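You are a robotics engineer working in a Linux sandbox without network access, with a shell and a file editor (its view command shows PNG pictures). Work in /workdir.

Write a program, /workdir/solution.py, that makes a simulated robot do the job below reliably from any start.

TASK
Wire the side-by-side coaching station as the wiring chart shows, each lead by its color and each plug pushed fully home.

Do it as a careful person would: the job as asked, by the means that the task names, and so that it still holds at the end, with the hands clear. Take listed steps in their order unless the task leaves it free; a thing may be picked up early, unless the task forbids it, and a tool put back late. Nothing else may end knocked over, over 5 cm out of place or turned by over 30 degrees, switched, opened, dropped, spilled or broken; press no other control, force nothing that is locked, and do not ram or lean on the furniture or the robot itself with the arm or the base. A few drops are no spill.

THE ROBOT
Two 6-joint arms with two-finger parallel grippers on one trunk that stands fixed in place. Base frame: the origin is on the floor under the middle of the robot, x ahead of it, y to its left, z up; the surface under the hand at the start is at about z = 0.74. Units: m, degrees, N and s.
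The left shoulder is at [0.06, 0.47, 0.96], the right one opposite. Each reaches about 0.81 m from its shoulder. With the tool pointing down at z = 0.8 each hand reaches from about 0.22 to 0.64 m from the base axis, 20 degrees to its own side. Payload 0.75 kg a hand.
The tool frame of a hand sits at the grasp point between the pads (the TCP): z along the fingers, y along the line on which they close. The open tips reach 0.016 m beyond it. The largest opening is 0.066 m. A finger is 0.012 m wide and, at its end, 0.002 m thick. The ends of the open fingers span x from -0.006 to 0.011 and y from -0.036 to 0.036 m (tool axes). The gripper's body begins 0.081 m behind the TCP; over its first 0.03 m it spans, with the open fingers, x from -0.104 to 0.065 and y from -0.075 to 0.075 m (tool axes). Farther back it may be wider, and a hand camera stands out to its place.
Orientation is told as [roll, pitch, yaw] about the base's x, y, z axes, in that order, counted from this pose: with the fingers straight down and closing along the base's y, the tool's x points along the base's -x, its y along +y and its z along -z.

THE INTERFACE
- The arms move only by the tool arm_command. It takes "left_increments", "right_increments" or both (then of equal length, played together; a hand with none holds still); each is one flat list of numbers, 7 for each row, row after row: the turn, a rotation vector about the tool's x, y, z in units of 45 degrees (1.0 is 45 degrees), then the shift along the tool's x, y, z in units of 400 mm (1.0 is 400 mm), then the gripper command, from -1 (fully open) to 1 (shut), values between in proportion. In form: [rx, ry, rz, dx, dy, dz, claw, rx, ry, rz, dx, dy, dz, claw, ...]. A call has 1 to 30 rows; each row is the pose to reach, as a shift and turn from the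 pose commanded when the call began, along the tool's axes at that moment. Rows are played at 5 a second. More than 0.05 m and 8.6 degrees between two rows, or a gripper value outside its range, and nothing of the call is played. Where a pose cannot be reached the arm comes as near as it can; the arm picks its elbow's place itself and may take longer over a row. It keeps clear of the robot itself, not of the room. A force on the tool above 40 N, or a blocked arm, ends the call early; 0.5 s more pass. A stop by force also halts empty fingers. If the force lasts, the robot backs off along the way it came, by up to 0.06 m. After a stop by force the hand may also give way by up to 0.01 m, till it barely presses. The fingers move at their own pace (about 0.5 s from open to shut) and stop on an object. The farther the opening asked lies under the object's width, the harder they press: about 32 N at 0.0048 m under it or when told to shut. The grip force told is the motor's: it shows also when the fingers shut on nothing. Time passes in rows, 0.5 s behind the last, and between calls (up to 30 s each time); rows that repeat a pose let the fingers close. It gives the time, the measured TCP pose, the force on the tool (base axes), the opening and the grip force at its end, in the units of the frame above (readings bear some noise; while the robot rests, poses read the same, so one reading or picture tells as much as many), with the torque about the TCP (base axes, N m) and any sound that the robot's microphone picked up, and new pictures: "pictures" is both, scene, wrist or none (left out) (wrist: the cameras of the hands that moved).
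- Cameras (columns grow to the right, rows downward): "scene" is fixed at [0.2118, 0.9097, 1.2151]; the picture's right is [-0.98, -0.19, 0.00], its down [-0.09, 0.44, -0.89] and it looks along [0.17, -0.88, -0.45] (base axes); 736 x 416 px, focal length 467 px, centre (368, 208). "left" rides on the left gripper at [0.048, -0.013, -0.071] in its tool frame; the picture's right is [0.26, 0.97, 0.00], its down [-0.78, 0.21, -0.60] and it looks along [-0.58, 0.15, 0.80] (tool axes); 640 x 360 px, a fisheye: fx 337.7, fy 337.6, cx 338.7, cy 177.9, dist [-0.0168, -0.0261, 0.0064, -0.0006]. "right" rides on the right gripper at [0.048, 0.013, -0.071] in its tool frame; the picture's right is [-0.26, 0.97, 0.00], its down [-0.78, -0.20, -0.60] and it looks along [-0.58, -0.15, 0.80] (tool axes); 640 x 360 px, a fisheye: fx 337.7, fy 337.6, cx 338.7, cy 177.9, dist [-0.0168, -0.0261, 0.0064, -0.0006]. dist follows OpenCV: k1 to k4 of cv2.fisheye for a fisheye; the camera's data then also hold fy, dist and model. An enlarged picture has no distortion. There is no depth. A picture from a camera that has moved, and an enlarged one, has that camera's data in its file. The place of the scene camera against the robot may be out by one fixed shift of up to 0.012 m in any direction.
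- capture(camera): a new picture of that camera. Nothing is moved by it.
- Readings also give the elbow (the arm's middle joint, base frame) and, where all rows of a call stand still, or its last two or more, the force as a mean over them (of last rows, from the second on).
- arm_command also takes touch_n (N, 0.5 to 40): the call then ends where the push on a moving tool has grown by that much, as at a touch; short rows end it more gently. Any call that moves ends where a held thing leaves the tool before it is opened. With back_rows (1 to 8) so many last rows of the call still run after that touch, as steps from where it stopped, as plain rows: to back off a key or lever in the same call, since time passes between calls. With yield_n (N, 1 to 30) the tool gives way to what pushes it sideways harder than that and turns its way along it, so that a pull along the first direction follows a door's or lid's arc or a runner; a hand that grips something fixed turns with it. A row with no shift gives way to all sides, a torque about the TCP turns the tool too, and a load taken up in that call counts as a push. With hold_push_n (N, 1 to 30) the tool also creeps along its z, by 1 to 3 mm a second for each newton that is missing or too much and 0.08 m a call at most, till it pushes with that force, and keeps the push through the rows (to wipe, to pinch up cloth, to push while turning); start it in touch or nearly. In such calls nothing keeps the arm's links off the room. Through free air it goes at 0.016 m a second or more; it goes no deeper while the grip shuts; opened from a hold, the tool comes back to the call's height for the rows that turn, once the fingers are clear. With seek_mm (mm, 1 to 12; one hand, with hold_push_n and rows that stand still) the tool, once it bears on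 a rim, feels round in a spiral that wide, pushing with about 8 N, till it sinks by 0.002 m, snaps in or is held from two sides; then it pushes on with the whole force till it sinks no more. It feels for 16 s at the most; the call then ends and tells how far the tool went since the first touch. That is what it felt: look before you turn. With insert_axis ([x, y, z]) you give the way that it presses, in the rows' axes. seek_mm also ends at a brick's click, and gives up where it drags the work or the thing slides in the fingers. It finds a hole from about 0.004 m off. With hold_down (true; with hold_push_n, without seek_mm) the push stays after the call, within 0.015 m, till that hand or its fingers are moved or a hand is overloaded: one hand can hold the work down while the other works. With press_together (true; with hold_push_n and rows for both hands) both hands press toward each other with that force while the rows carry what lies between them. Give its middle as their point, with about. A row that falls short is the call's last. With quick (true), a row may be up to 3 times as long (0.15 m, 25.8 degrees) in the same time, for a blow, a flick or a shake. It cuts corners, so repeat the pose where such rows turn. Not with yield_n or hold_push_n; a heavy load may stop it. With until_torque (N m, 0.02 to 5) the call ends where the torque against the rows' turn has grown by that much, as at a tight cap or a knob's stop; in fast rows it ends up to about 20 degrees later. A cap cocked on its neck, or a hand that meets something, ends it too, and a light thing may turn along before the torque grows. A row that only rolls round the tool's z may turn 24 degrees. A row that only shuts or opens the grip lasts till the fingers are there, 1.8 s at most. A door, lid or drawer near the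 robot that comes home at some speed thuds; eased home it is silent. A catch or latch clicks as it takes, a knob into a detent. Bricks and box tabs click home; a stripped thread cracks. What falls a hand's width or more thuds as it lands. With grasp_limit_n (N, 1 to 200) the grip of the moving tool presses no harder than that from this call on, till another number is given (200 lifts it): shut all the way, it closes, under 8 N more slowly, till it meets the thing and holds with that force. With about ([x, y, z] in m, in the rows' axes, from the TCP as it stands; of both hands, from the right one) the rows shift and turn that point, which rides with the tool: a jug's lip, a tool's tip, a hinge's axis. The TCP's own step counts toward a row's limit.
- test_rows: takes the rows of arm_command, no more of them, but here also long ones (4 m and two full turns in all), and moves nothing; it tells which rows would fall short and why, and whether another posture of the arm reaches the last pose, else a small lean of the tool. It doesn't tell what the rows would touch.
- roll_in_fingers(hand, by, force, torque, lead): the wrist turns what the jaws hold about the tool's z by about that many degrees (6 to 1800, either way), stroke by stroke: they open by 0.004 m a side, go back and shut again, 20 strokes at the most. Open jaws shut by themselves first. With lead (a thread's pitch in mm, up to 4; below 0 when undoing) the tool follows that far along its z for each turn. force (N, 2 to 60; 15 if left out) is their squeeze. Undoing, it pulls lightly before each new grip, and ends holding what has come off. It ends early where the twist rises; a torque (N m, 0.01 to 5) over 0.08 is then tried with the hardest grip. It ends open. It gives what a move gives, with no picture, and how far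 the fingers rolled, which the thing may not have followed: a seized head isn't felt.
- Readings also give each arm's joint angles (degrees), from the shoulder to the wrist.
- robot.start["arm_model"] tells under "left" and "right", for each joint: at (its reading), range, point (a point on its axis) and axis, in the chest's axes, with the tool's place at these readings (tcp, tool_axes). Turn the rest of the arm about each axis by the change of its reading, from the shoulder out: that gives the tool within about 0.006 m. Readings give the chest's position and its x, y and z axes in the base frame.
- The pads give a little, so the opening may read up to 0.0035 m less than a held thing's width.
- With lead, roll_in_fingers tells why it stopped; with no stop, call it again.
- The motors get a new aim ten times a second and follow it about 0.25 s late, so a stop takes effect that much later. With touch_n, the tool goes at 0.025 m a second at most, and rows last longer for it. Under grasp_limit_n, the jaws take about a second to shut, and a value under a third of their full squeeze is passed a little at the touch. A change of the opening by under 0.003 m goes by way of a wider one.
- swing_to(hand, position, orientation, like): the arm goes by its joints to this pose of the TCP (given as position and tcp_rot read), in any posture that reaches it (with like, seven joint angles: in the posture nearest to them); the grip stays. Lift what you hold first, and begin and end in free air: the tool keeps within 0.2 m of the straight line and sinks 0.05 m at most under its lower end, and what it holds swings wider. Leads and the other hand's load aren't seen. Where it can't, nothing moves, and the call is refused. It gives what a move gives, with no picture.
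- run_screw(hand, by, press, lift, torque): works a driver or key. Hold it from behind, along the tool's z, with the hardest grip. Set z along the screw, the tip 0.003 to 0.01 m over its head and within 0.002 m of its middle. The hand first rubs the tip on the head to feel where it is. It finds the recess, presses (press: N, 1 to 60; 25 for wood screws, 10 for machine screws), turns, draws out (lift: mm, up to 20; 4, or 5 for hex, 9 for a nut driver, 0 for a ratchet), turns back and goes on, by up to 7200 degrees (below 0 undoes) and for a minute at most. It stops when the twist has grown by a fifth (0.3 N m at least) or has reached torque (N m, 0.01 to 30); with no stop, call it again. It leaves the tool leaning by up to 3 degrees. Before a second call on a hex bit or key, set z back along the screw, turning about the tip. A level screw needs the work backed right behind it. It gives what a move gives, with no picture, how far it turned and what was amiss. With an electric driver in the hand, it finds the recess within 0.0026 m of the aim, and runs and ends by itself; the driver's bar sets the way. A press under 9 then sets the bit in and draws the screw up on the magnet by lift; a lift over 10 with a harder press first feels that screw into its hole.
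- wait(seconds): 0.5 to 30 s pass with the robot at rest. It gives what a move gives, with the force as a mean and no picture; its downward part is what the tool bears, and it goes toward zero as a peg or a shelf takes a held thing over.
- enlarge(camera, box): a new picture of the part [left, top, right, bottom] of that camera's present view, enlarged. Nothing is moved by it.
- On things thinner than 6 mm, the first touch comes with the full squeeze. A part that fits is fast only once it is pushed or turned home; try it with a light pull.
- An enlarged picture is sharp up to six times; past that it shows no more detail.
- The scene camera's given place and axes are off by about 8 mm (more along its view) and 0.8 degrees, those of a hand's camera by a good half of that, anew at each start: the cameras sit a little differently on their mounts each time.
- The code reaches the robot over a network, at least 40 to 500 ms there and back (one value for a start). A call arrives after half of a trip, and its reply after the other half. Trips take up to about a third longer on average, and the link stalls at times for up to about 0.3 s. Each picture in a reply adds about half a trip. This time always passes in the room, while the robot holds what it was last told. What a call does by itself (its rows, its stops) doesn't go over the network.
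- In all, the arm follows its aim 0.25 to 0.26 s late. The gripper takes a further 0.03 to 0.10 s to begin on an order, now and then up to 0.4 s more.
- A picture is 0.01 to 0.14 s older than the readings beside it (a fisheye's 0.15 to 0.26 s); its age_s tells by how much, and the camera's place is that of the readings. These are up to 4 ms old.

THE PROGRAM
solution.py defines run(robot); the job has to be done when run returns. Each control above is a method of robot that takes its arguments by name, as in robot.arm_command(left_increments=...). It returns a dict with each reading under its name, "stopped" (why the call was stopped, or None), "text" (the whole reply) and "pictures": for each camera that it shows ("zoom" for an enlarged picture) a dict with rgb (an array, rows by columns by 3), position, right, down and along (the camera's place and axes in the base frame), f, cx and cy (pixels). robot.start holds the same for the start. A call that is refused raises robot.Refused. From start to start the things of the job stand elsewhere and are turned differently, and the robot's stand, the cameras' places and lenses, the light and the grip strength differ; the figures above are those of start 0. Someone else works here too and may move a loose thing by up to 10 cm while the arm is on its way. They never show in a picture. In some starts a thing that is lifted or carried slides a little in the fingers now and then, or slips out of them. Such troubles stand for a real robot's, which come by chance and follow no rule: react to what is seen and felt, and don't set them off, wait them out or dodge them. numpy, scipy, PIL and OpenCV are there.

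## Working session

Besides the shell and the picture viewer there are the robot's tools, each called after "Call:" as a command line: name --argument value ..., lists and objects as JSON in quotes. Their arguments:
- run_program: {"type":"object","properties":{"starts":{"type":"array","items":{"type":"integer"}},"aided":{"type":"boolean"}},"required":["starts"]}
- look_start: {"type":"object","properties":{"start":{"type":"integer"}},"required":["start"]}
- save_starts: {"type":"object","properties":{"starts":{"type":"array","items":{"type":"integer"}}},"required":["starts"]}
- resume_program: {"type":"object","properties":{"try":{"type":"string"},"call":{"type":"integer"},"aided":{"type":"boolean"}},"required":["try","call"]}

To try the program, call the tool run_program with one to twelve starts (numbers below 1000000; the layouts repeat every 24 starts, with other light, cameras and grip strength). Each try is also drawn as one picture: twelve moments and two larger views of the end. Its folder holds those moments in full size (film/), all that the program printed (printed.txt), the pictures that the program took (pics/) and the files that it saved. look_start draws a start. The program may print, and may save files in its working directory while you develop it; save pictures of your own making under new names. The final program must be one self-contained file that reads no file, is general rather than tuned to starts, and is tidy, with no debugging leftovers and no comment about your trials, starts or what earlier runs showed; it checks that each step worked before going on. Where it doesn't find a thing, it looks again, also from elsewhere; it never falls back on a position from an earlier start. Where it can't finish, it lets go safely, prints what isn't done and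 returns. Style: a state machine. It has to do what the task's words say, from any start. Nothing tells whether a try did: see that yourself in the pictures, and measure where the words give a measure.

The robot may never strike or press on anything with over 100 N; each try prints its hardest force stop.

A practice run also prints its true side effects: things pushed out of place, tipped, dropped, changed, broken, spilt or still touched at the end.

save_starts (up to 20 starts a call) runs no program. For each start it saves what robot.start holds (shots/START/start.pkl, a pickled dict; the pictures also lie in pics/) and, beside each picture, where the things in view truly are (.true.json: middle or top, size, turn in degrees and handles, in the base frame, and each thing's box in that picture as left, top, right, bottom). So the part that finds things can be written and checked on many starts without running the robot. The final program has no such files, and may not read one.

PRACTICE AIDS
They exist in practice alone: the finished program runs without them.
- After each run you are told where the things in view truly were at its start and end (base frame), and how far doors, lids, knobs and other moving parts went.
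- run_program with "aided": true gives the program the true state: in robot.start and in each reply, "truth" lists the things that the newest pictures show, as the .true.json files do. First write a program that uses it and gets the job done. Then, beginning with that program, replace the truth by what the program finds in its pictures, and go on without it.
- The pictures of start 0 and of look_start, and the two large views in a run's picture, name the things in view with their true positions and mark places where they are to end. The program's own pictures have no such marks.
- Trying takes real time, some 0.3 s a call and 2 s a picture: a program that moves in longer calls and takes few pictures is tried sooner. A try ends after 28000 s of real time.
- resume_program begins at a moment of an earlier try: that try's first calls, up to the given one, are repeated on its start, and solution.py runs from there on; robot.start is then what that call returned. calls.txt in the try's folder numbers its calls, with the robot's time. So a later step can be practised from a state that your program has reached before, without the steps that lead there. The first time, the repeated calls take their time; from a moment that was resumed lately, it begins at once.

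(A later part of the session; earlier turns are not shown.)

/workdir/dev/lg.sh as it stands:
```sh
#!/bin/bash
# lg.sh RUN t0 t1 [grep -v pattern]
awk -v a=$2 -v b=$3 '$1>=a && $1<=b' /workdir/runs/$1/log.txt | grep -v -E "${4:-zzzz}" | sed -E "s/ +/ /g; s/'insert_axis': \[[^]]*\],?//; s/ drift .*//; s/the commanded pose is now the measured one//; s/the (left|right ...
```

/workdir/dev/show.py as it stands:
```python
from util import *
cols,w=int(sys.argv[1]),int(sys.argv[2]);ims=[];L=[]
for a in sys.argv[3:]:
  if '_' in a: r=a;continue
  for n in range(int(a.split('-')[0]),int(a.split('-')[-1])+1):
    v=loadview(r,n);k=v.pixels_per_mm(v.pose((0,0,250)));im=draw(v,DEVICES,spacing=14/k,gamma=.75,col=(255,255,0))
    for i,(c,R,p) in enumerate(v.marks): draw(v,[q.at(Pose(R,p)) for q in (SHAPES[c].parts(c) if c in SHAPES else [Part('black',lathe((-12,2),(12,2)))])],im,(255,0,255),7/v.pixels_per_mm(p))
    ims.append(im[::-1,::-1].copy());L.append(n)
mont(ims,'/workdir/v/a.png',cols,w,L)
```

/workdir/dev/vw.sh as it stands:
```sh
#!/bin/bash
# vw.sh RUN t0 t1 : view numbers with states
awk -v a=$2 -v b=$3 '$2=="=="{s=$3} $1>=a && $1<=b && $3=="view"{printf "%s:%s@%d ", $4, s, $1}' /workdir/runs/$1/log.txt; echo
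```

```bash
cd /workdir/dev; python show.py 2 620 016_start67 71 74; ./vw.sh 016_start53 0 1500 | tr ' ' '\n' | grep -v -E "calibrate|read_chart|align|lift" | tr '\n' ' ' | cut -c1-1800; grep -E "==|!!|cord " ../runs/016_start53/log.txt | grep -n black | head -40 | cut -c1-120
```

```text
19:survey@49 20:survey@54 21:survey@63 22:survey@69 23:survey@74 24:approach@83 27:search@118 28:approach@126 31:approach@157 34:search@191 35:approach@197 38:approach@234 41:search@273 42:approach@282 45:approach@316 48:search@349 49:approach@353 52:approach@386 55:search@418 56:approach@425 59:approach@459 60:approach@463 61:search@472 62:approach@479 65:search@511 66:search@517 67:search@521 68:search@526 69:search@534 70:search@543 71:search@550 72:search@555 73:search@559 74:choose_cord@566 75:approach@572 76:choose_cord@580 77:approach@589 78:search@609 79:search@615 80:search@621 81:search@628 82:search@633 83:search@638 84:search@646 85:search@650 86:search@657 87:choose_cord@662 88:approach@671 89:search@691 90:search@700 91:search@704 92:search@712 93:search@716 94:search@720 95:search@729 96:search@735 97:search@742 98:choose_cord@746 99:approach@755 100:search@778 101:search@786 102:search@790 103:search@795 104:search@805 105:search@808 106:search@811 107:search@820 108:search@825 109:choose_cord@829 110:approach@838 111:search@856 112:search@860 113:search@868 114:search@872 115:search@880 116:search@885 117:search@893 118:search@896 119:search@899 120:choose_cord@905 121:approach@920 122:search@936 123:search@940 124:search@949 125:search@959 126:search@963 127:search@972 128:search@976 129:search@979 130:search@989 131:choose_cord@994 132:approach@1003 133:search@1023 134:search@1028 135:search@1036 136:search@1040 137:search@1047 138:search@1051 139:search@1055 140:search@1063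 141:search@1067 142:choose_cord@1070 143:approach@1083 144:search@1087 145:search@1091 146:search@1101 147:search@1104 148:search@1113 149:search@1117 150:search@1126 151:search@1130 152:search@1135 153:choose_cord@1138 154:approach@1151 155:search@1156 156:search@1165 157:search@
100: 454.1 == choose_grasp black trainee amplifier LINE 0
101: 454.1 == approach black splitter PHONE 0
103: 459.9 == choose black splitter PHONE 0.25
104: 459.9 == choose_grasp black splitter PHONE 0.25
105: 459.9 == approach black console AUDIO 0.25
107: 463.6 == choose black console AUDIO 0.5
108: 463.6 == search black console AUDIO 0.5
109: 472.2 == choose_grasp black console AUDIO 0.5
110: 472.2 == approach black console AUDIO 0.5
111: 479.7 == take black console AUDIO 0.5
112: 485.3 == lift black console AUDIO 0.5
113: 487.1 == carry black console AUDIO 0.5
114: 492.4 == align black console AUDIO 0.5
115: 499.5 == insert black console AUDIO 0.5
116: 504.8 == let_go black console AUDIO 0.5
117: 507.6 == choose black console AUDIO 0.5
118: 507.6 == search black console AUDIO 0.5
119: 559.6 == choose_grasp black console AUDIO 0.5
120: 559.6 == choose_cord black None 0.5
123: 566.5 == approach black None 1.0
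125: 572.5 == choose black None 1.25
126: 572.5 == choose_grasp black None 1.25
127: 572.5 == choose_cord black None 1.25
130: 580.0 == approach black None 1.75
131: 589.6 == take black None 1.75
132: 596.0 == lift black None 1.75
133: 597.2 == put_down black None 1.75
134: 600.9 == let_go black None 2.15
135: 604.4 == choose black None 2.15
136: 604.4 == search black None 2.15
137: 657.0 == choose_grasp black None 2.15
138: 657.0 == choose_cord black None 2.15
141: 662.3 == approach black None 2.65
142: 671.4 == take black None 2.65
143: 679.5 == lift black None 2.65
144: 680.5 == put_down black None 2.65
145: 685.5 == let_go black None 3.05
146: 688.9 == choose black None 3.05
147: 688.9 == search black None 3.05
148: 742.2 == choose_grasp black None 3.05
```

View /workdir/v/a.png

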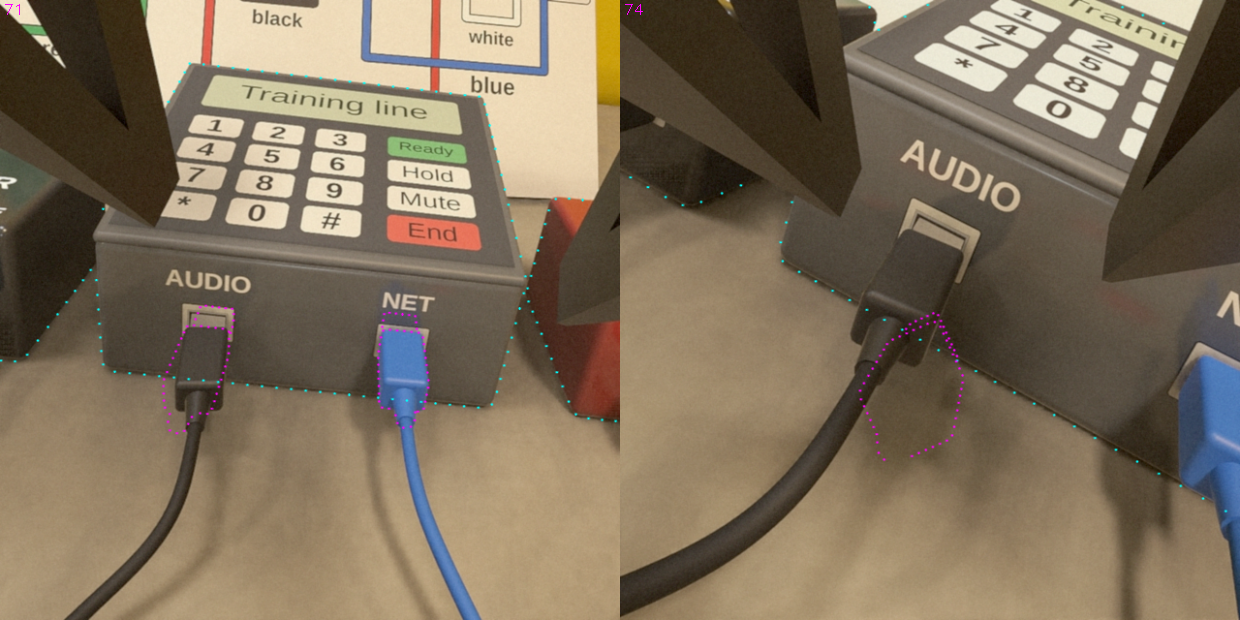

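```bash
cd /workdir/dev; python show.py 4 450 016_start53 61 62 74 77 87 88 98 109; ./lg.sh 016_start53 470 690 "learn|view |located|lying|fits|plug " | grep -v -E "search" | awk '$1<510 || $1>556' | awk '$1<606 || $1>655' | cut -c1-200
```

```text
 472.2 #259 l [-228.5 244.7 223.6] F [ 3.1 -2.2 1.2] gap 66.0   [ 0.08 0.92 -0.38 -0.38 0.2 0.11] [-1.61 -0. 1.97]
 472.2 == choose_grasp black console AUDIO 0.5
 472.2 grasp left [-195.14 204.8 6.5 ] 81.59 lean 22.0 roll 0.0 False -0.17
 472.2 == approach black console AUDIO 0.5
 479.7 #261 l [-197.2 191.6 65.1] F [ 0.3 -0.8 1.5] gap 44.0   [ 0.04 -0.49 -0.24 0.4 0.54 -0.48] [ 0.11 1.42 -3.41]
 479.7 pose hover [-193.51 217.97 6.5 ] [ 0. 0. 83.31]
 479.7 TRUTH hover [0.285, 0.296, 0.748] err [ 2.85 10.2 1.34] yaw -7.0 tilt 92 [0.74, 0.755]
 479.7 close 0.71
 479.7 hindrance 0.3 -15.5 pitch -0.0 roll 0.0 covered False room 7.0
 479.7 == take black console AUDIO 0.5
 482.0 #263 l [-194.9 201.1 42.4] F [-0.4 -0.8 1.5] gap 22.0   [ 0.11 -0.1 0.19 -0.17 -0.08 0.02] [ 0.55 -0.37 -0.11]
 483.2 #264 l [-196. 201.5 24.2] F [ 1.5 -1.8 1.5] gap 22.0   [-0.1 0.16 -0.12 0.01 -0.04 -0.23] [-0.58 0.01 0.65]
 484.0 #265 l [-196.2 202.3 20.9] F [-4.5 5.2 11.9] gap 22.6   [-0.12 0.36 -0.07 -0.01 -0.61 0.17] [-0.79 0.76 2.36]
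 485.3 #266 l [-195.5 202. 20.7] F [-5.4 3.4 13.5] gap 13.9 
 485.3 pose gripped [-193.52 218.54 6.37] [ 0.39 0.05 82.93]
 485.3 TRUTH gripped [0.284, 0.296, 0.749] err [1.93 9.59 2.51] yaw -7.0 tilt 90 [0.742, 0.756]
 485.3 aloft 2.36 13.9
 485.3 == lift black console AUDIO 0.5
 487.1 #267 l [-199.4 190.8 70.5] F [-0.4 0. -3.3] gap 13.8   [-0.29 0.47 -0.29 -0.18 -0.39 0.34] [-2.63 0.46 2.02]
 487.1 lifted 0.52 [0.01 0.25 0.45 0.76 0.34 1.17]
 487.1 pose lifted [-197.63 208.07 57.37] [ 0.13 0.32 83.37]
 487.1 TRUTH lifted [0.28, 0.285, 0.799] err [2.31 9.09 1.48] yaw -7.0 tilt 90 [0.792, 0.806]
 487.1 == carry black console AUDIO 0.5
 492.4 #269 l [-47.9 -21.5 35.2] F [-0.8 -1.5 0.8] gap 13.8   [ 0.15 -0.88 0.49 -0.03 -0.61 0.15] [ 0.45 2.72 -6.17]
 492.4 == align black console AUDIO 0.5
 492.4 in hand 0.49 [ 0.01 0.04 0.44 0.03 0.18 -0.08]
 492.4 pose align [-30.63 -20.82 21.81] [0.89 0.49 0.68]
 492.4 TRUTH align [0.436, 0.068, 0.764] err [ 7.53 14.11 2.4 ] yaw -90.0 tilt 89 [0.757, 0.771]
 494.4 #271 l [-41.3 -23.1 39. ] F [-0.4 -0.3 -2.5] gap 13.8   [ 0.23 -0.3 0.2 -0.49 -0.08 0.88] [ 0.61 1.12 -2.36]
 495.6 #272 l [-38. -23.7 38.7] F [-3.1 5.3 0.8] gap 13.8   [-0.02 -0.36 0.18 -0.08 -0.22 0.09] [-0.6 0.55 -2.74]
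 496.4 #273 l [-34.5 -22.6 38.7] F [-3.8 4.7 1.5] gap 13.8   [-0.07 -0.11 -0.36 0.2 -0. -0.43] [-1.6 1.67 -2.75]
 497.4 #274 l [-43. -24.6 42. ] F [ 3. -5.1 -1. ] gap 13.8   [-0.16 0.21 -0.35 0.32 0.24 -0.62] [-1.04 -0.4 0.64]
 498.5 #275 l [-38.5 -23.8 40.1] F [-4.1 4.5 0.8] gap 13.8   [-0.03 -0.01 -0.24 -0.05 0.14 0.2 ] [-1.05 0.48 -1.3 ]
 499.5 #276 l [-31.8 -23.6 40.6] F [-4.2 4.9 0.9] gap 13.8   [ 0.16 -0.2 0.26 -0.16 -0.15 0.49] [ 1.15 0.63 -0.81]
 499.5 pose before [-14.37 -23.38 27.35] [ 0.18 0.13 -0.16]
 499.5 TRUTH before [0.452, 0.065, 0.769] err [ 7.36 13.97 1.92] yaw -90.0 tilt 89 [0.762, 0.776]
 499.5 == insert black console AUDIO 0.5
 504.8 #277 l [-14.9 -24.7 40.5] F [-1.8 2.2 0.9] gap 13.8 {'hold_push_n': 19, 'seek_mm': 1.5, } went: [0.0078, -0.0003, 0.0005] | heard: snap | stopped in row 6 (left hand): it sank and bears again, 
 504.8 pose pushed [ 1.83 -24.22 26.44] [0.96 2.82 0.05]
 504.8 TRUTH pushed [0.468, 0.065, 0.769] err [ 7.14 15.31 2.28] yaw -90.0 tilt 88 [0.761, 0.776]
 504.8 == let_go black console AUDIO 0.5
 506.0 #278 l [-15.1 -24.6 40.6] F [-1.2 1.7 -0.1] gap 23.8 
 507.6 #279 l [-26.2 -22.9 80.8] F [ 1.8 -2.8 -1.5] gap 23.8 
 507.6 == choose black console AUDIO 0.5
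 507.6 order black:-132
 559.6 #298 l [-33.5 -8.8 215. ] F [-6.4 7.2 -3.1] gap 66.0   [-0.19 -0.59 -0.19 0.12 -0.09 -0.23] [-1.63 -0.37 -6.65]
 559.6 == choose_grasp black console AUDIO 0.5
 559.6 == choose_cord black None 0.5
 566.5 #300 l [-134.8 -66.3 217.3] F [ 1.3 -1.7 -1.3] gap 66.0   [-0.12 0.32 -0.62 0.38 0.27 -0.04] [-0.46 1.11 -0.22]
 566.5 cord left [-261.37 36.59 2. ] 102.67 lean 22.0 roll 22.0 False Tow(end=array([-265. , 51.14, 2. ]), length=120.0)
 566.5 == approach black None 1.0
 572.5 #302 l [-238.4 26.1 70.3] F [-0.1 -0.1 0.7] gap 44.0   [ 0.16 -0.23 0.43 0.25 -0.25 0.03] [ 2.24 0.08 -0.18]
 572.5 pose hover [-265.46 48.94 2.01] [ 0.11 -0.09 103.05]
 572.5 TRUTH hover [0.191, 0.254, 0.746] err [-22.26 134.46 3.8 ] yaw 11.0 tilt 90 [0.74, 0.753]
 572.5 close 0.48
 572.5 hindrance 0.04 -15.5 pitch -0.12 roll 0.0 covered False room 13.0
 572.5 !! it does not lie as it seemed to
 572.5 == choose black None 1.25
 572.5 order black:32
 572.5 == choose_grasp black None 1.25
 572.5 == choose_cord black None 1.25
 580.0 #304 l [-303.4 153.3 222.8] F [ 1.6 -2.5 0.5] gap 66.0   [-0.42 1.16 0. 0.22 -0.25 -0.43] [-1.43 0.25 5.29]
 580.0 cord left [-270. 65.83 2. ] 99.44 lean 22.0 roll 30.0 False Tow(end=array([-287.27, 163.2 , 6.5 ]), length=100.0)
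 580.0 == approach black None 1.75
 589.6 #306 l [-242.5 53.7 67.7] F [ 0.6 -0.9 2.1] gap 44.0   [-0.08 -0.6 0.53 0.08 0.08 -0.02] [ 0.76 -1.52 -2.89]
 589.6 pose hover [-272.14 78.83 2.24] [ 0.07 -0.06 101.19]
 589.6 TRUTH hover [0.191, 0.254, 0.746] err [-15.22 104.65 3.56] yaw 11.0 tilt 90 [0.74, 0.753]
 589.6 close 0.45
 589.6 hindrance 0.01 -15.5 pitch -0.08 roll 0.0 covered False room 13.0
 589.6 == take black None 1.75
 591.3 #308 l [-256.4 62. 46.3] F [ 2.3 -2.8 -1.8] gap 17.0   [ 0.03 -0.08 0.73 0.02 -0.38 0.19] [ 2.05 -2.58 1.73]
 592.7 #309 l [-259.4 66. 21.3] F [ 3.1 -2.1 7.1] gap 16.9   [-0.01 -0.07 -0.36 0.03 0.33 0.17] [-0.89 1.42 -1.78]
 593.9 #310 l [-259.9 66.5 20. ] F [ 0.8 -0.9 1.4] gap 7.6 
 594.8 #311 l [-260.5 67. 18.8] F [-2.2 9.2 9. ] gap 7.3   [ 0.08 0.06 -0.22 0.19 -0.43 0.07] [-0.61 2.65 0.67]
 596.0 #312 l [-261.2 65.7 16.7] F [-2.1 2.6 1.3] gap 0.0 
 596.0 pose gripped [-273.42 80.28 0.31] [22.27 26.31 98.49]
 596.0 TRUTH gripped [0.191, 0.253, 0.746] err [-13.87 102.21 5.55] yaw 10.0 tilt 90 [0.74, 0.753]
 596.0 aloft 0.67 0.0
 596.0 == lift black None 1.75
 597.2 #313 l [-262.1 66.9 33.8] F [ 2. -3.9 -1.8] gap 0.0   [-0.07 -0.51 0.08 0.12 -0.11 0.1 ] [-0.98 1.23 -2.87]
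 597.2 == put_down black None 1.75
 599.9 #314 l [-81.1 84.8 36.2] F [-3.6 3.6 1.9] gap 0.0   [-0.1 -0.06 -0.49 -0.38 -0.1 0.26] [-3.87 1.12 -2.24]
 600.9 #315 l [-76.6 84.8 22.6] F [-2.4 3.2 1.4] gap 0.0   [ 0.11 -0.04 -0.12 0.11 0.17 -0.25] [ 0.6 1.11 -0.87]
 600.9 == let_go black None 2.15
 602.1 #316 l [-76.5 84.4 21.9] F [-3.2 2.6 2.1] gap 17.9 
 604.4 #317 l [-76. 77.8 120.3] F [-1.2 0.1 -2.2] gap 18.0 
 604.4 == choose black None 2.15
 604.4 order black:-132
 657.0 #336 l [-250.7 307.5 221.8] F [ 3.1 -1.4 1. ] gap 66.0   [ 0.04 0.14 -0.07 -0.1 0.41 0.08] [ 0.91 -0.63 0.15]
 657.0 == choose_grasp black None 2.15
 657.0 == choose_cord black None 2.15
 662.3 #338 l [-142.5 -67. 205.5] F [-3.6 6.5 -1.7] gap 66.0   [-0.42 -1.41 0.2 0.39 -0.45 -0.2 ] [ -2.74 -0.49 -12.03]
 662.3 cord right [-259.6 18.6 2. ] 95.34 lean 22.0 roll 22.0 False Tow(end=array([-264.62, 43.05, 2. ]), length=135.0)
 662.3 == approach black None 2.65
 667.3 #340 l [-173.2 393.1 219.7] F [4.2 0.1 0.1] gap 66.0   [ 1.34 0.53 -0.3 -1.44 0.07 1.76] [-1.34 1.09 0.86]
 671.4 #341 r [-240. 1.1 60.7] F [1.1 1.6 1.6] gap 44.0   [ 0.01 -0.8 -0. 0.94 -0.3 -0.41] [ 0.38 -4.45 -9.7 ]
 671.4 pose hover [-263.13 31. 1.89] [ 0.01 -0.01 99.31]
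 671.4 TRUTH hover [0.191, 0.253, 0.746] err [-22.11 142. 5.38] yaw 10.0 tilt 90 [0.74, 0.753]
 671.4 close 0.47
 671.4 hindrance 0.18 -15.5 pitch -0.01 roll 0.0 covered False room 7.0
 671.4 == take black None 2.65
 673.0 #343 r [-252.3 14.3 37.8] F [-3.7 -6.5 1.6] gap 11.0   [-0. -0.66 0.45 0.69 -0.17 -0.38] [ 1.14 -1.51 -5.48]
 674.1 #344 r [-253.7 14.2 36.4] F [ 4.1 7.3 -2.8] gap 11.0   [-0.02 -0.1 -0.08 0.32 -0.16 -0.07] [-0.22 -1.59 -1.97]
 675.7 #345 r [-253.7 16.1 20.9] F [-3.1 -5.1 1.4] gap 11.0   [-0. -0.06 -0.12 -0.19 0.26 0.19] [-0.22 0.29 -0.98]
 676.9 #346 r [-252.7 17.7 21.2] F [-2.9 -6.9 1.3] gap 7.9 
 678.1 #347 r [-252.7 17.1 19.7] F [ 1.7 5.2 -2.7] gap 7.9   [ 0.03 -0.1 0.43 0.02 -0.03 -0.01] [1.07 1.42 1.17]
 679.5 #348 r [-252.7 17.1 21. ] F [2. 5.9 0.8] gap 0.0 
 679.5 pose gripped [-261.96 32.55 3.25] [16.26 18.54 98.01]
 679.5 TRUTH gripped [0.191, 0.253, 0.746] err [-23.26 140.45 4.09] yaw 11.0 tilt 90 [0.74, 0.753]
 679.5 aloft 1.17 0.0
 679.5 == lift black None 2.65
 680.5 #349 r [-252.8 16.7 35.7] F [ 2.6 4.6 -3.1] gap 0.0   [ 0.03 -0.81 0.56 -0.01 -0.2 -0.14] [-0.07 -0.49 -5.37]
 680.5 == put_down black None 2.65
 684.1 #350 r [ -96.7 -212.1 39.8] F [ 2.7 2.9 -2.1] gap 0.0   [-0.01 -0.11 0.11 -1.74 -0.22 1. ] [-1.44 3.79 1.2 ]
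 685.5 #351 r [ -98. -215.3 24.1] F [ 0.7 -0.3 1.5] gap 0.0   [-0.02 0.17 -0.42 -0.99 -0.09 0.91] [-2.71 0.62 0.52]
 685.5 == let_go black None 3.05
 686.7 #352 r [ -98.5 -215.7 22.5] F [ 0.3 -1.1 0.8] gap 18.0 
 688.9 #353 r [-102. -230.2 122.4] F [-0.1 0.2 -3.2] gap 18.0 
 688.9 == choose black None 3.05
 688.9 order black:-132
```

View /workdir/v/a.png

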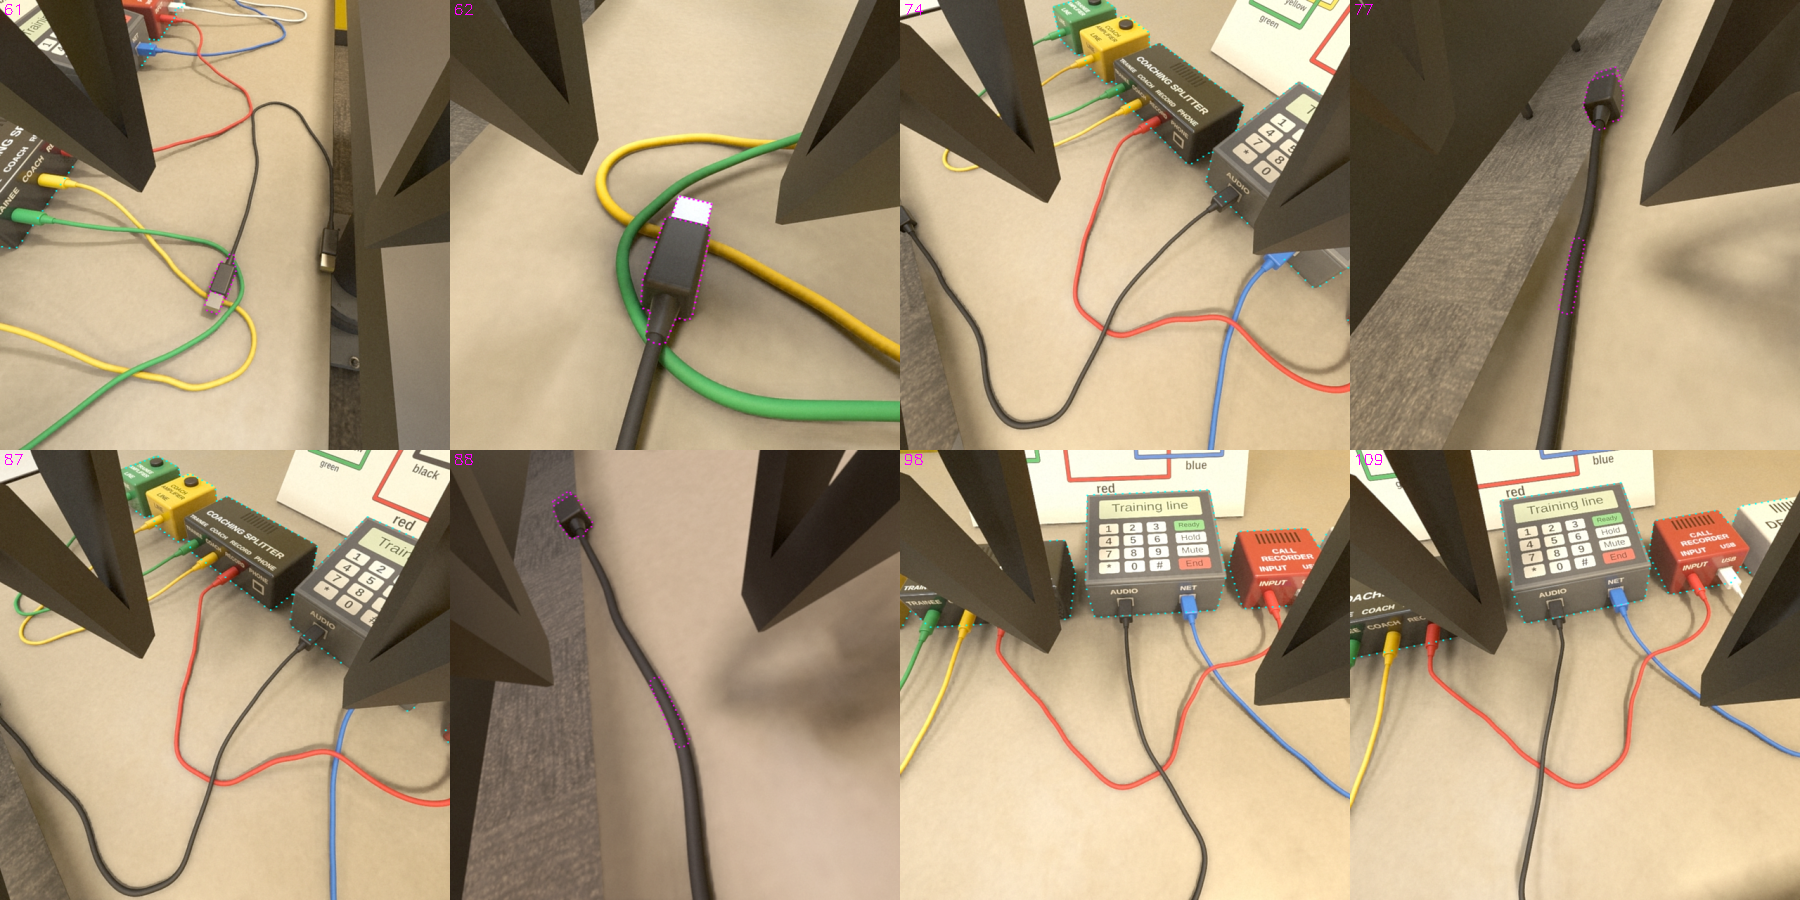

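```bash
cd /workdir/dev; ./lg.sh 016_start53 742 1165 "learn|view |located|lying|fits|plug |TRUTH|order|pose" | awk '/== choose_cord/{p=1} /== search/{p=0} p' | cut -c1-170 | sed -E 's/   \[[^]]*\]//' | head -120
```

```text
 742.2 == choose_cord black None 3.05
 746.8 #375 l [-169. -44.2 216.6] F [ 3.4 -6.2 0.6] gap 66.0 [ 0.03 -0.74 -0.93]
 746.8 cord left [-240.23 -73.46 2. ] 151.45 lean 22.0 roll 0.0 False Tow(end=array([-250.95, -63.54, 2. ]), length=235.0)
 746.8 == approach black None 3.55
 755.4 #377 l [-225.5 -79.6 63.4] F [ 0.3 -0.8 1. ] gap 44.0 [ 1.7 0.97 -4.66]
 755.4 close 0.43
 755.4 hindrance 0.0 -15.5 pitch -0.0 roll 0.0 covered False room 13.0
 755.4 == take black None 3.55
 757.1 #379 l [-235.9 -74.5 41.9] F [ 3.7 -7.2 -1.6] gap 17.0 [ 1.08 -0.86 -0.16]
 758.7 #380 l [-237.4 -69.5 19.8] F [-3.4 5.4 1.1] gap 17.0 [-0.49 4.23 -3.18]
 759.6 #381 l [-236.1 -72.3 18.3] F [-3.4 6.8 1. ] gap 11.0 [0.8 1.36 0.28]
 760.8 #382 l [-235.8 -72.3 18.3] F [-0.3 1.1 11.8] gap 2.4 
 760.8 aloft 0.28 2.4
 760.8 == lift black None 3.55
 762.0 #383 l [-236.2 -70.7 40.1] F [ 1.7 -3. -2.6] gap 2.3 [-0.42 1.63 1.79]
 762.0 == put_down black None 3.55
 766.0 #384 l [-106.8 146.6 37. ] F [ 0.8 -1.3 1.8] gap 2.3 [-0.86 -2.25 1.17]
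 767.0 #385 l [-106.2 147.9 21.5] F [-3.3 1.8 1.8] gap 2.3 [-0.23 -0.93 0.66]
 767.0 == let_go black None 3.95
 768.2 #386 l [-105.8 147.4 21.1] F [-2.6 2.6 1.4] gap 18.2 
 770.4 #387 l [-101.8 153.9 123.6] F [-0.4 1.1 -2.8] gap 18.2 
 770.4 == choose black None 3.95
 825.5 == choose_cord black None 3.95
 829.7 #409 l [-171.6 -36.7 217.1] F [ 0.2 0.5 -2.7] gap 65.6 [ 0.09 0.27 -0.4 ]
 829.7 cord left [-222.94 34.92 2. ] 160.0 lean 22.0 roll 0.0 False Tow(end=array([-237.04, 40.05, 2. ]), length=255.0)
 829.7 == approach black None 4.45
 838.8 #411 l [-204.8 26. 71.5] F [ 1.1 -0.8 0.7] gap 43.6 [ 4.21 -3.87 3.49]
 838.8 close 0.47
 838.8 hindrance 0.06 -15.5 pitch 0.0 roll 0.0 covered False room 13.0
 838.8 == take black None 4.45
 840.9 #413 l [-217.4 27.4 43.8] F [ 0.7 -0.9 1.4] gap 16.6 [ 3.48 -2.69 1.76]
 842.1 #414 l [-220.9 29. 22.6] F [ 1.2 -1. 0.9] gap 16.6 [-0.01 -1.08 -0.39]
 842.9 #415 l [-220.7 28.6 18.6] F [-2.2 3.3 3. ] gap 10.6 [ 0.2 -1.52 0.62]
 844.1 #416 l [-220.2 29.3 18.4] F [-2.6 2.9 3.3] gap 0.6 
 844.1 aloft 0.62 0.6
 844.1 == lift black None 4.45
 845.4 #417 l [-219.8 28.3 39.6] F [ 1.5 -3.9 -2.6] gap 0.6 [ 0.43 -1.03 1.16]
 845.4 == put_down black None 4.45
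 845.4 == put_back black None 4.85
 847.8 #418 l [-221.7 31.1 38.3] F [0.6 0.1 1. ] gap 0.6 [-0.82 0.96 0.29]
 849.0 #419 l [-220.2 29.1 22.3] F [-3.1 3.3 1.4] gap 0.6 [ 0.66 -1.05 0.28]
 849.0 == let_go black None 4.85
 850.3 #420 l [-220.1 28.2 22.3] F [-2.6 2. 1.6] gap 17.6 
 852.5 #421 l [-216.1 29.8 122.4] F [ 0. 0. -1.3] gap 17.6 
 852.5 == choose black None 4.85
 899.7 == choose_cord black None 4.85
 905.9 #443 r [-139.2 -52.5 216.7] F [-3.5 -6.6 -1.2] gap 66.0 [ 0.36 0.78 -2. ]
 905.9 cord left [-245.43 36.53 2. ] -178.64 lean 22.0 roll 0.0 False Tow(end=array([-260.16, 33.76, 2. ]), length=245.0)
 905.9 == approach black None 5.35
 914.2 #445 r [-165.4 -562. 216.7] F [3.5 0.5 0.4] gap 66.0 [ 4. -0.48 -4.53]
 920.2 #446 l [-226.1 40.1 64.9] F [-0.2 -0.9 1.5] gap 43.4 [ 4.52 3.18 -3.09]
 920.2 close 0.32
 920.2 hindrance 0.06 -15.5 pitch 0.02 roll 0.0 covered False room 7.0
 920.2 == take black None 5.35
 921.9 #448 l [-239.9 33.9 41.7] F [ 0.3 -1.3 1.6] gap 10.6 [ 1.9 -0.11 -0.32]
 922.9 #449 l [-242.2 32.7 22.6] F [ 1.5 -1.3 0.8] gap 10.6 [-0.35 -1.29 -0.4 ]
 923.7 #450 l [-242.2 32.7 20.9] F [ 0.8 0.1 13.3] gap 10.1 [-0.34 -1.29 2.91]
 925.0 #451 l [-242.2 31.3 20.8] F [ 2.9 -2. 17. ] gap 0.0 
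 925.0 aloft 2.91 0.0
 925.0 == lift black None 5.35
 926.2 #452 l [-242.8 30.6 39.9] F [ 1.6 -2.4 -2.4] gap 0.0 [-0.57 -0.73 -0.85]
 926.2 == put_down black None 5.35
 926.2 == put_back black None 5.75
 928.4 #453 l [-243.2 34.2 37.7] F [-1.2 2. 2. ] gap 0.0 [-1.39 0.21 -0.3 ]
 929.4 #454 l [-242.1 35.4 21.3] F [-1.6 3.2 1.7] gap 0.0 [-0.22 1.46 -0.75]
 929.4 == let_go black None 5.75
 930.6 #455 l [-241.9 34.9 21. ] F [-2.1 2. 1.5] gap 18.0 
 932.9 #456 l [-236.5 38.3 123.6] F [-1.1 0.9 -2. ] gap 18.0 
 932.9 == choose black None 5.75
 989.5 == choose_cord black None 5.75
 994.4 #479 l [-174.8 -36.9 210.5] F [-3.1 5.5 -0.6] gap 65.9 [-3.38 0.77 -7.02]
 994.4 cord left [-206.37 18.24 2. ] 164.67 lean 22.0 roll 0.0 False Tow(end=array([-240.25, 24.79, 2. ]), length=275.0)
 994.4 == approach black None 6.25
1003.5 #481 l [-190.1 14.1 65.1] F [ 0.4 -0.9 1. ] gap 43.9 [ 1.96 -0.27 -2.97]
1003.5 close 0.5
1003.5 hindrance 0.1 -15.5 pitch -0.02 roll 0.0 covered False room 7.0
1003.5 == take black None 6.25
1005.3 #483 l [-203.3 13.8 43.2] F [ 0.5 -1.2 2.1] gap 10.9 [-0. -1.27 1.18]
1006.1 #484 l [-203.1 15.1 35.7] F [ 1. -0.8 1.7] gap 10.9 [ 0.17 0.02 -1.31]
1007.2 #485 l [-203.5 15. 22.7] F [ 1.1 -1.9 0.8] gap 10.9 [-0.21 -0.06 -0.35]
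1008.0 #486 l [-203.5 14.5 18.4] F [2.6 0.2 8.3] gap 11.0 [-0.17 -0.56 0.37]
1009.2 #487 l [-203. 15.5 18.5] F [-0.1 2.8 6.1] gap 1.7 
1009.2 aloft 0.37 1.7
1009.2 == lift black None 6.25
1010.4 #488 l [-203.7 16.2 36.7] F [ 1.9 -3.3 -2.5] gap 1.7 [-0.64 0.69 -1.86]
1010.4 == put_down black None 6.25
1014.5 #489 l [-106.5 119.9 38.4] F [ 1.6 -3.5 0.9] gap 1.7 [-1.78 -6.52 2.61]
1015.5 #490 l [-105.6 123.8 22.4] F [ 1.7 -5.1 1.9] gap 1.7 [-0.87 -2.62 1.58]
1015.5 == let_go black None 6.65
1016.8 #491 l [-105.9 127.5 19.2] F [-1. -1.2 1.6] gap 17.8 
1019.0 #492 l [-107.1 127.7 116.8] F [ 4.9 -13.3 -10.4] gap 19.9 
1019.0 == choose black None 6.65
1067.0 == choose_cord black None 6.65
1070.5 #514 r [-197.7 -67.3 201. ] F [1.4 6. 0.9] gap 66.0 [-0.24 -1.18 -5.08]
1070.5 cord left [-216.08 48.58 2. ] 169.99 lean 22.0 roll 0.0 False Tow(end=array([-260.79, 48.57, 2. ]), length=255.0)
1070.5 == approach black None 7.15
1077.0 #516 r [-169.5 -560.2 219.7] F [ 2.4 -0.2 0. ] gap 66.0 [ 0.25 1.44 -1.52]
1083.3 #517 l [-196.1 47.6 61.3] F [ 0.4 -0.6 0.5] gap 44.0 [ 5.42 1.57 -6.67]
1083.3 close 0.44
1083.3 hindrance 0.09 -15.5 pitch -0.02 roll 0.0 covered False room 7.0
1083.3 !! it does not lie as it seemed to
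1083.3 == choose black None 7.4
1135.3 == choose_cord black None 7.4
1138.0 #540 r [-148.3 -99.6 204.4] F [3.7 5.2 0.4] gap 66.0 [ 0.07 1.78 -1.72]
1138.0 cord left [-212.34 49.38 2. ] 164.0 lean 38.0 roll 0.0 False Tow(end=array([-246.67, 53.16, 2. ]), length=270.0)
1138.0 == approach black None 7.9
1144.8 #542 r [-170.1 -558.1 223.7] F [ 4.4 0.9 -0.5] gap 66.0 [-0.31 3.59 2.54]
1151.3 #543 l [-182.8 44.1 63.8] F [ 1.1 -1.2 1. ] gap 44.0 [ 4.76 1.79 -4. ]
1151.3 close 0.37
1151.3 hindrance 0.09 -15.5 pitch -0.02 roll 0.0 covered False room 7.0
1151.3 !! it does not lie as it seemed to
1151.3 == choose black None 8.15
```

```bash
cd /workdir/runs; for d in 01[3456]*; do awk -v d=$d '$2=="cord"{c=$0} $2=="=="&&$3=="take"{t=($5=="None");col=$4} $2=="aloft"&&t{print d,col,c,$0}' $d/log.txt; done | sed -E 's/ +/ /g; s/Tow.*length/len/' | cut -c1-200; cat ../src/10_models.py | sed -n 55,121p
```

```text
014_start25 black 970.4 cord right [-119.18 -68.17 2. ] -44.17 lean 22.0 roll 0.0 False len=40.0) 984.4 aloft 0.2 2.3
014_start26 white 919.9 cord right [-237.8 -287.16 2. ] 62.94 lean 0.0 roll 0.0 False len=100.0) 933.1 aloft 0.52 2.3
014_start26 white 1070.0 cord right [ -72.93 -373. 2. ] -65.34 lean 22.0 roll 0.0 False len=275.0) 1088.3 aloft 0.65 2.5
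014_start28 white 671.7 cord right [-235.12 -277.78 2. ] 88.35 lean 22.0 roll 0.0 False len=60.0) 686.8 aloft 0.85 2.9
014_start28 white 949.6 cord right [-130.13 -217.63 2. ] 42.42 lean 0.0 roll 0.0 False len=40.0) 962.1 aloft 0.35 2.3
014_start29 white 702.3 cord right [ -77.22 -312.81 2. ] -84.7 lean 22.0 roll 0.0 False len=350.0) 720.4 aloft 0.54 1.7
014_start29 white 788.6 cord right [ -50.82 -202.78 2. ] -27.58 lean 38.0 roll 0.0 False len=50.0) 802.4 aloft 0.41 0.0
014_start29 white 945.5 cord right [-141.54 -330.47 2. ] -99.84 lean 22.0 roll 0.0 False len=50.0) 964.5 aloft 0.55 2.6
014_start31 white 614.7 cord right [-154.57 -413.94 2. ] -114.0 lean 22.0 roll 0.0 False len=280.0) 632.8 aloft 0.55 2.4
014_start31 white 734.0 cord right [-257.54 -18.77 2. ] 109.33 lean 22.0 roll 0.0 False len=50.0) 744.0 aloft 0.25 2.7
014_start31 white 839.2 cord right [-145.61 -215.52 2. ] -32.12 lean 22.0 roll 12.0 False len=40.0) 852.2 aloft 0.88 3.1
014_start33 blue 181.5 cord right [ -26.01 -199.28 2. ] 91.92 lean 0.0 roll -22.0 False len=40.0) 195.4 aloft 0.72 2.4
014_start38 green 557.0 cord left [-242.38 282.85 2. ] 78.68 lean 22.0 roll 0.0 False len=140.0) 572.0 aloft 0.87 2.3
014_start44 green 541.1 cord left [-211.52 118.41 2. ] -158.65 lean 22.0 roll 0.0 False len=265.0) 553.8 aloft 0.64 2.6
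014_start44 white 994.6 cord right [-145.4 -398.71 2. ] -33.96 lean 38.0 roll -12.0 False len=225.0) 1010.3 aloft 0.61 2.1
015_start24 blue 208.2 cord right [ -38.81 -269.93 2. ] 68.0 lean 0.0 roll -12.0 False len=100.0) 228.1 aloft 0 0.0
015_start24 blue 937.5 cord right [ -65.84 -201.31 2. ] 37.35 lean 0.0 roll -12.0 False len=60.0) 958.5 aloft 0.11 1.4
015_start34 black 673.5 cord right [-184.96 20.74 2. ] 100.1 lean 22.0 roll 0.0 False len=40.0) 697.0 aloft 1.13 2.5
015_start45 green 711.4 cord left [-200.83 143.17 2. ] -140.0 lean 22.0 roll 0.0 False len=275.0) 723.6 aloft 0.93 2.2
015_start45 green 779.4 cord left [-152.11 187.66 2. ] 103.33 lean 22.0 roll 12.0 False len=80.0) 799.0 aloft 0.67 2.4
015_start45 white 911.3 cord right [-217.16 -373.15 2. ] 109.33 lean 22.0 roll 22.0 False len=130.0) 925.6 aloft 0.96 2.2
015_start46 red 320.8 cord right [-34.37 22.79 2. ] 43.42 lean 22.0 roll -12.0 False len=80.0) 348.9 aloft 1.5 2.0
015_start46 black 544.4 cord right [-102.96 -35.45 2. ] 80.18 lean 22.0 roll 0.0 False len=40.0) 563.5 aloft 0.76 2.3
016_start53 black 580.0 cord left [-270. 65.83 2. ] 99.44 lean 22.0 roll 30.0 False len=100.0) 596.0 aloft 0.67 0.0
016_start53 black 662.3 cord right [-259.6 18.6 2. ] 95.34 lean 22.0 roll 22.0 False len=135.0) 679.5 aloft 1.17 0.0
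016_start53 black 746.8 cord left [-240.23 -73.46 2. ] 151.45 lean 22.0 roll 0.0 False len=235.0) 760.8 aloft 0.28 2.4
016_start53 black 829.7 cord left [-222.94 34.92 2. ] 160.0 lean 22.0 roll 0.0 False len=255.0) 844.1 aloft 0.62 0.6
016_start53 black 905.9 cord left [-245.43 36.53 2. ] -178.64 lean 22.0 roll 0.0 False len=245.0) 925.0 aloft 2.91 0.0
016_start53 black 994.4 cord left [-206.37 18.24 2. ] 164.67 lean 22.0 roll 0.0 False len=275.0) 1009.2 aloft 0.37 1.7
016_start53 black 1215.4 cord left [-247.66 52.49 2. ] -174.66 lean 22.0 roll 0.0 False len=240.0) 1233.4 aloft 3.22 0.0
016_start53 black 1302.9 cord left [-206.93 41.37 2. ] 172.0 lean 22.0 roll -12.0 False len=270.0) 1319.7 aloft 0.49 1.8
016_start53 black 1381.1 cord left [-219.15 51.23 2. ] 172.66 lean 22.0 roll 12.0 False len=260.0) 1402.4 aloft 1.68 0.0
016_start53 black 1474.7 cord left [-188.5 40.12 2. ] 172.0 lean 22.0 roll 0.0 False len=300.0) 1492.3 aloft 0.42 2.0
016_start67 black 834.1 cord left [-66.75 51.5 2. ] 23.34 lean 38.0 roll 0.0 False len=50.0) 854.0 aloft 0.66 1.6
016_start67 black 1033.8 cord left [-50.16 -9.01 2. ] -49.25 lean 22.0 roll 12.0 False len=40.0) 1055.6 aloft 0.78 4.8
        if self.round:
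            return np.array([(middle + (end + out) * half, end, out) for end in (-X, X) for out in lathe((0, 1))[::2]])
        edges = [(a, b, abs(np.cross(a, b))) for a, b in combinations((X, Y, Z, -X, -Y, -Z), 2)]
        return np.array([(middle + (a + b) * half + k * along, a, b) for a, b, along in edges
                         for k in np.arange(1.5 - along @ half, along @ half - 1, 2)])


class Cord(Shape):
    """A short piece of cable, which is found and gripped like a plug's body."""
    creases = np.zeros((0, 3, 3))

    def parts(self, colour):
        return [Part(colour, lathe((-BODY_LENGTH, self.width / 2), (0, self.width / 2)))]


def device(colour, right, left, depth, desk=0.0):
    """A box on the table; `desk` is the height of a sloping top at its back."""
    points = rounded_box((0.2, right, 0), (depth, left, DEVICE_HEIGHT), 4.8)
    if desk:
        sides = (right + 1, left - 1)
        points = np.vstack([points, grid((1.2,), sides, (60,)), grid((depth - 1,), sides, (desk,))])
    return Part(colour, points)


TABLE_HEIGHT = 740.0
DEVICE_HEIGHT = 58.5
SOCKET_HEIGHT = 28.2
DEVICES = [device("green", 333.3, 398.7, 85), device("yellow", 238.3, 303.8, 85), device("black", 43.6, 208.4, 80),
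           device("black", -134, 16, 120.4, 89.5), device("red", -254, -164, 80), device("white", -406.7, -281.3, 80.5)]
SOCKETS = [
    Socket("trainee amplifier LINE", 366, 4.5, 4.5),
    Socket("coach amplifier LINE", 271, 4.5, 4.5),
    Socket("splitter TRAINEE", 186, 4.5, 4.5),
    Socket("splitter COACH", 146, 4.5, 4.5),
    Socket("splitter RECORD", 106, 4.5, 4.5),
    Socket("splitter PHONE", 66, 13.1, 9.2),
    Socket("console AUDIO", -24, 13.1, 9.2),
    Socket("console NET", -94, 13.1, 9.2),
    Socket("recorder INPUT", -188, 4.5, 4.5),
    Socket("recorder USB", -230, 13.4, 5.8),
    Socket("hub USB", -304, 13.4, 5.8, 1.0),
    Socket("hub VOICE", -344, 13.1, 9.2, 1.0),
    Socket("hub DATA", -384, 13.1, 9.2, 1.0),
]

BODY_LENGTH = 26.0
BOOT_LENGTH = 10.0
JACK = Shape(12, 12, (14, 3.5, 3.5), round=True)
MODULAR = Shape(15, 13, (13, 11.7, 8))
USB = Shape(16, 10, (9, 12, 4.5))
CORD = Cord(4, 4, (0, 0, 0), round=True)
CORD_LENGTH = 450.0
SHAPES = {"green": JACK, "yellow": JACK, "red": JACK, "black": MODULAR, "blue": MODULAR, "white": USB}

# One finger of the shut hand, in the tool's axes.
FINGER = np.vstack([grid((-1.5, 8.5), (0, 1.5), (16,)), grid((-21.7, 20.3), (5.7, 26.2), (-40,))])
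KNUCKLE = np.vstack([grid((-15, 17), (3.9, 19), (-22,)), grid((-20, 32), (5.2, 30), (-35,)), grid((-26, 35), (6.7, 34), (-50,))])
CARRIAGE = grid((-20, 20), (6, 38), (-52, -75))
# The rest of the hand: its rail, the camera behind, the box ahead and the wrist.
HAND = [grid((-22, 30), (-58, 58), (-74, -102)), grid((43, 67), (-27, 27), (-64, -90)),
        grid((-104, -45), (-23, 23), (-100, -150)), grid((-30, 30), (-35, 35), (-100, -230))]


def fingers(gap, *pieces):
    return [Part("black", (piece + gap / 2 * Y) * (1, side, 1)) for piece in pieces for side in (-1, 1)]

awk: fatal: cannot open file `013_start21/log.txt' for reading: No such file or directory
```

```bash
cd /workdir/dev; grep -E "seat .*(USB|INPUT)|TRUTH pushed|== insert|pop" ../runs/016_start65/log.txt | sed -E 's/ +/ /g' | cut -c1-150; ./vw.sh 016_start65 500 1500
```

```text
 135.6 == insert yellow splitter COACH 0.4
 140.3 TRUTH pushed [0.569, 0.184, 0.768] err [-3.67 11.24 0.95] yaw -89.0 tilt 91 [0.76, 0.775]
 177.2 == insert yellow coach amplifier LINE 0.4
 182.3 TRUTH pushed [0.569, 0.31, 0.768] err [-6.44 11.69 0.04] yaw -90.0 tilt 91 [0.76, 0.775]
 209.4 == insert blue hub VOICE 0
 213.4 TRUTH pushed [0.568, -0.305, 0.769] err [ 9.09 2.85 -0.75] yaw -91.0 tilt 86 [0.761, 0.777]
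 246.5 == insert blue console NET 0
 251.8 TRUTH pushed [0.568, -0.055, 0.768] err [ 6.46 2.36 -0.1 ] yaw -91.0 tilt 90 [0.761, 0.775]
 277.7 == insert red recorder INPUT 0
 284.2 TRUTH pushed [0.569, -0.149, 0.768] err [ 8.47 2.43 -0.11] yaw -92.0 tilt 90 [0.76, 0.775]
 321.5 == insert red splitter RECORD 0
 325.6 TRUTH pushed [0.563, 0.144, 0.765] err [-2.12 12.02 0.41] yaw -85.0 tilt 98 [0.753, 0.776]
 332.1 == insert red splitter RECORD 0
 337.0 TRUTH pushed [0.567, 0.145, 0.767] err [-3.07 12.2 0.53] yaw -90.0 tilt 92 [0.759, 0.775]
 354.5 TRUTH pushed [0.567, 0.145, 0.767] err [-3.78 12.59 0.41] yaw -90.0 tilt 92 [0.759, 0.775]
 420.1 == insert black console AUDIO 0
 423.8 TRUTH pushed [0.569, 0.015, 0.768] err [ 4.84 2.25 -0.21] yaw -90.0 tilt 89 [0.761, 0.775]
 472.2 == insert black splitter PHONE 0
 476.8 TRUTH pushed [0.569, 0.104, 0.768] err [-2.06 12.07 0.78] yaw -90.0 tilt 89 [0.761, 0.775]
 507.2 == insert white recorder USB 0
 511.2 TRUTH pushed [0.566, -0.19, 0.769] err [8.58 3.35 0.45] yaw -92.0 tilt 87 [0.762, 0.776]
 541.4 == insert white hub USB 0
 547.4 TRUTH pushed [0.566, -0.265, 0.768] err [ 9.33 2.71 -1.58] yaw -90.0 tilt 89 [0.763, 0.774]
 612.4 == insert green trainee amplifier LINE 1.0
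 617.3 TRUTH pushed [0.569, 0.405, 0.767] err [-7.37 11.44 -0.55] yaw -91.0 tilt 93 [0.759, 0.776]
 651.7 == insert green splitter TRAINEE 1.0
 659.1 TRUTH pushed [0.569, 0.224, 0.768] err [-4.21 11.16 1.09] yaw -89.0 tilt 90 [0.761, 0.775]
 681.1 seat 0.54 [ 0.79 0.98 -0.29] recorder INPUT
 684.2 seat 0.58 [ 0.28 0.61 -0.75] hub USB
 686.9 seat 0.53 [ 0.29 0.29 -0.11] recorder INPUT
 686.9 seat 0.46 [-0.62 -0.36 0.17] recorder USB
60:align@503 61:search@519 62:approach@523 63:lift@531 64:align@537 65:search@557 66:approach@566 67:search@582 68:approach@591 69:lift@601 70:align@609 71:search@624 72:approach@629 73:lift@638 74:align@648 75:check@667 76:check@669 77:check@673 78:check@681 79:check@684 80:check@686 
```

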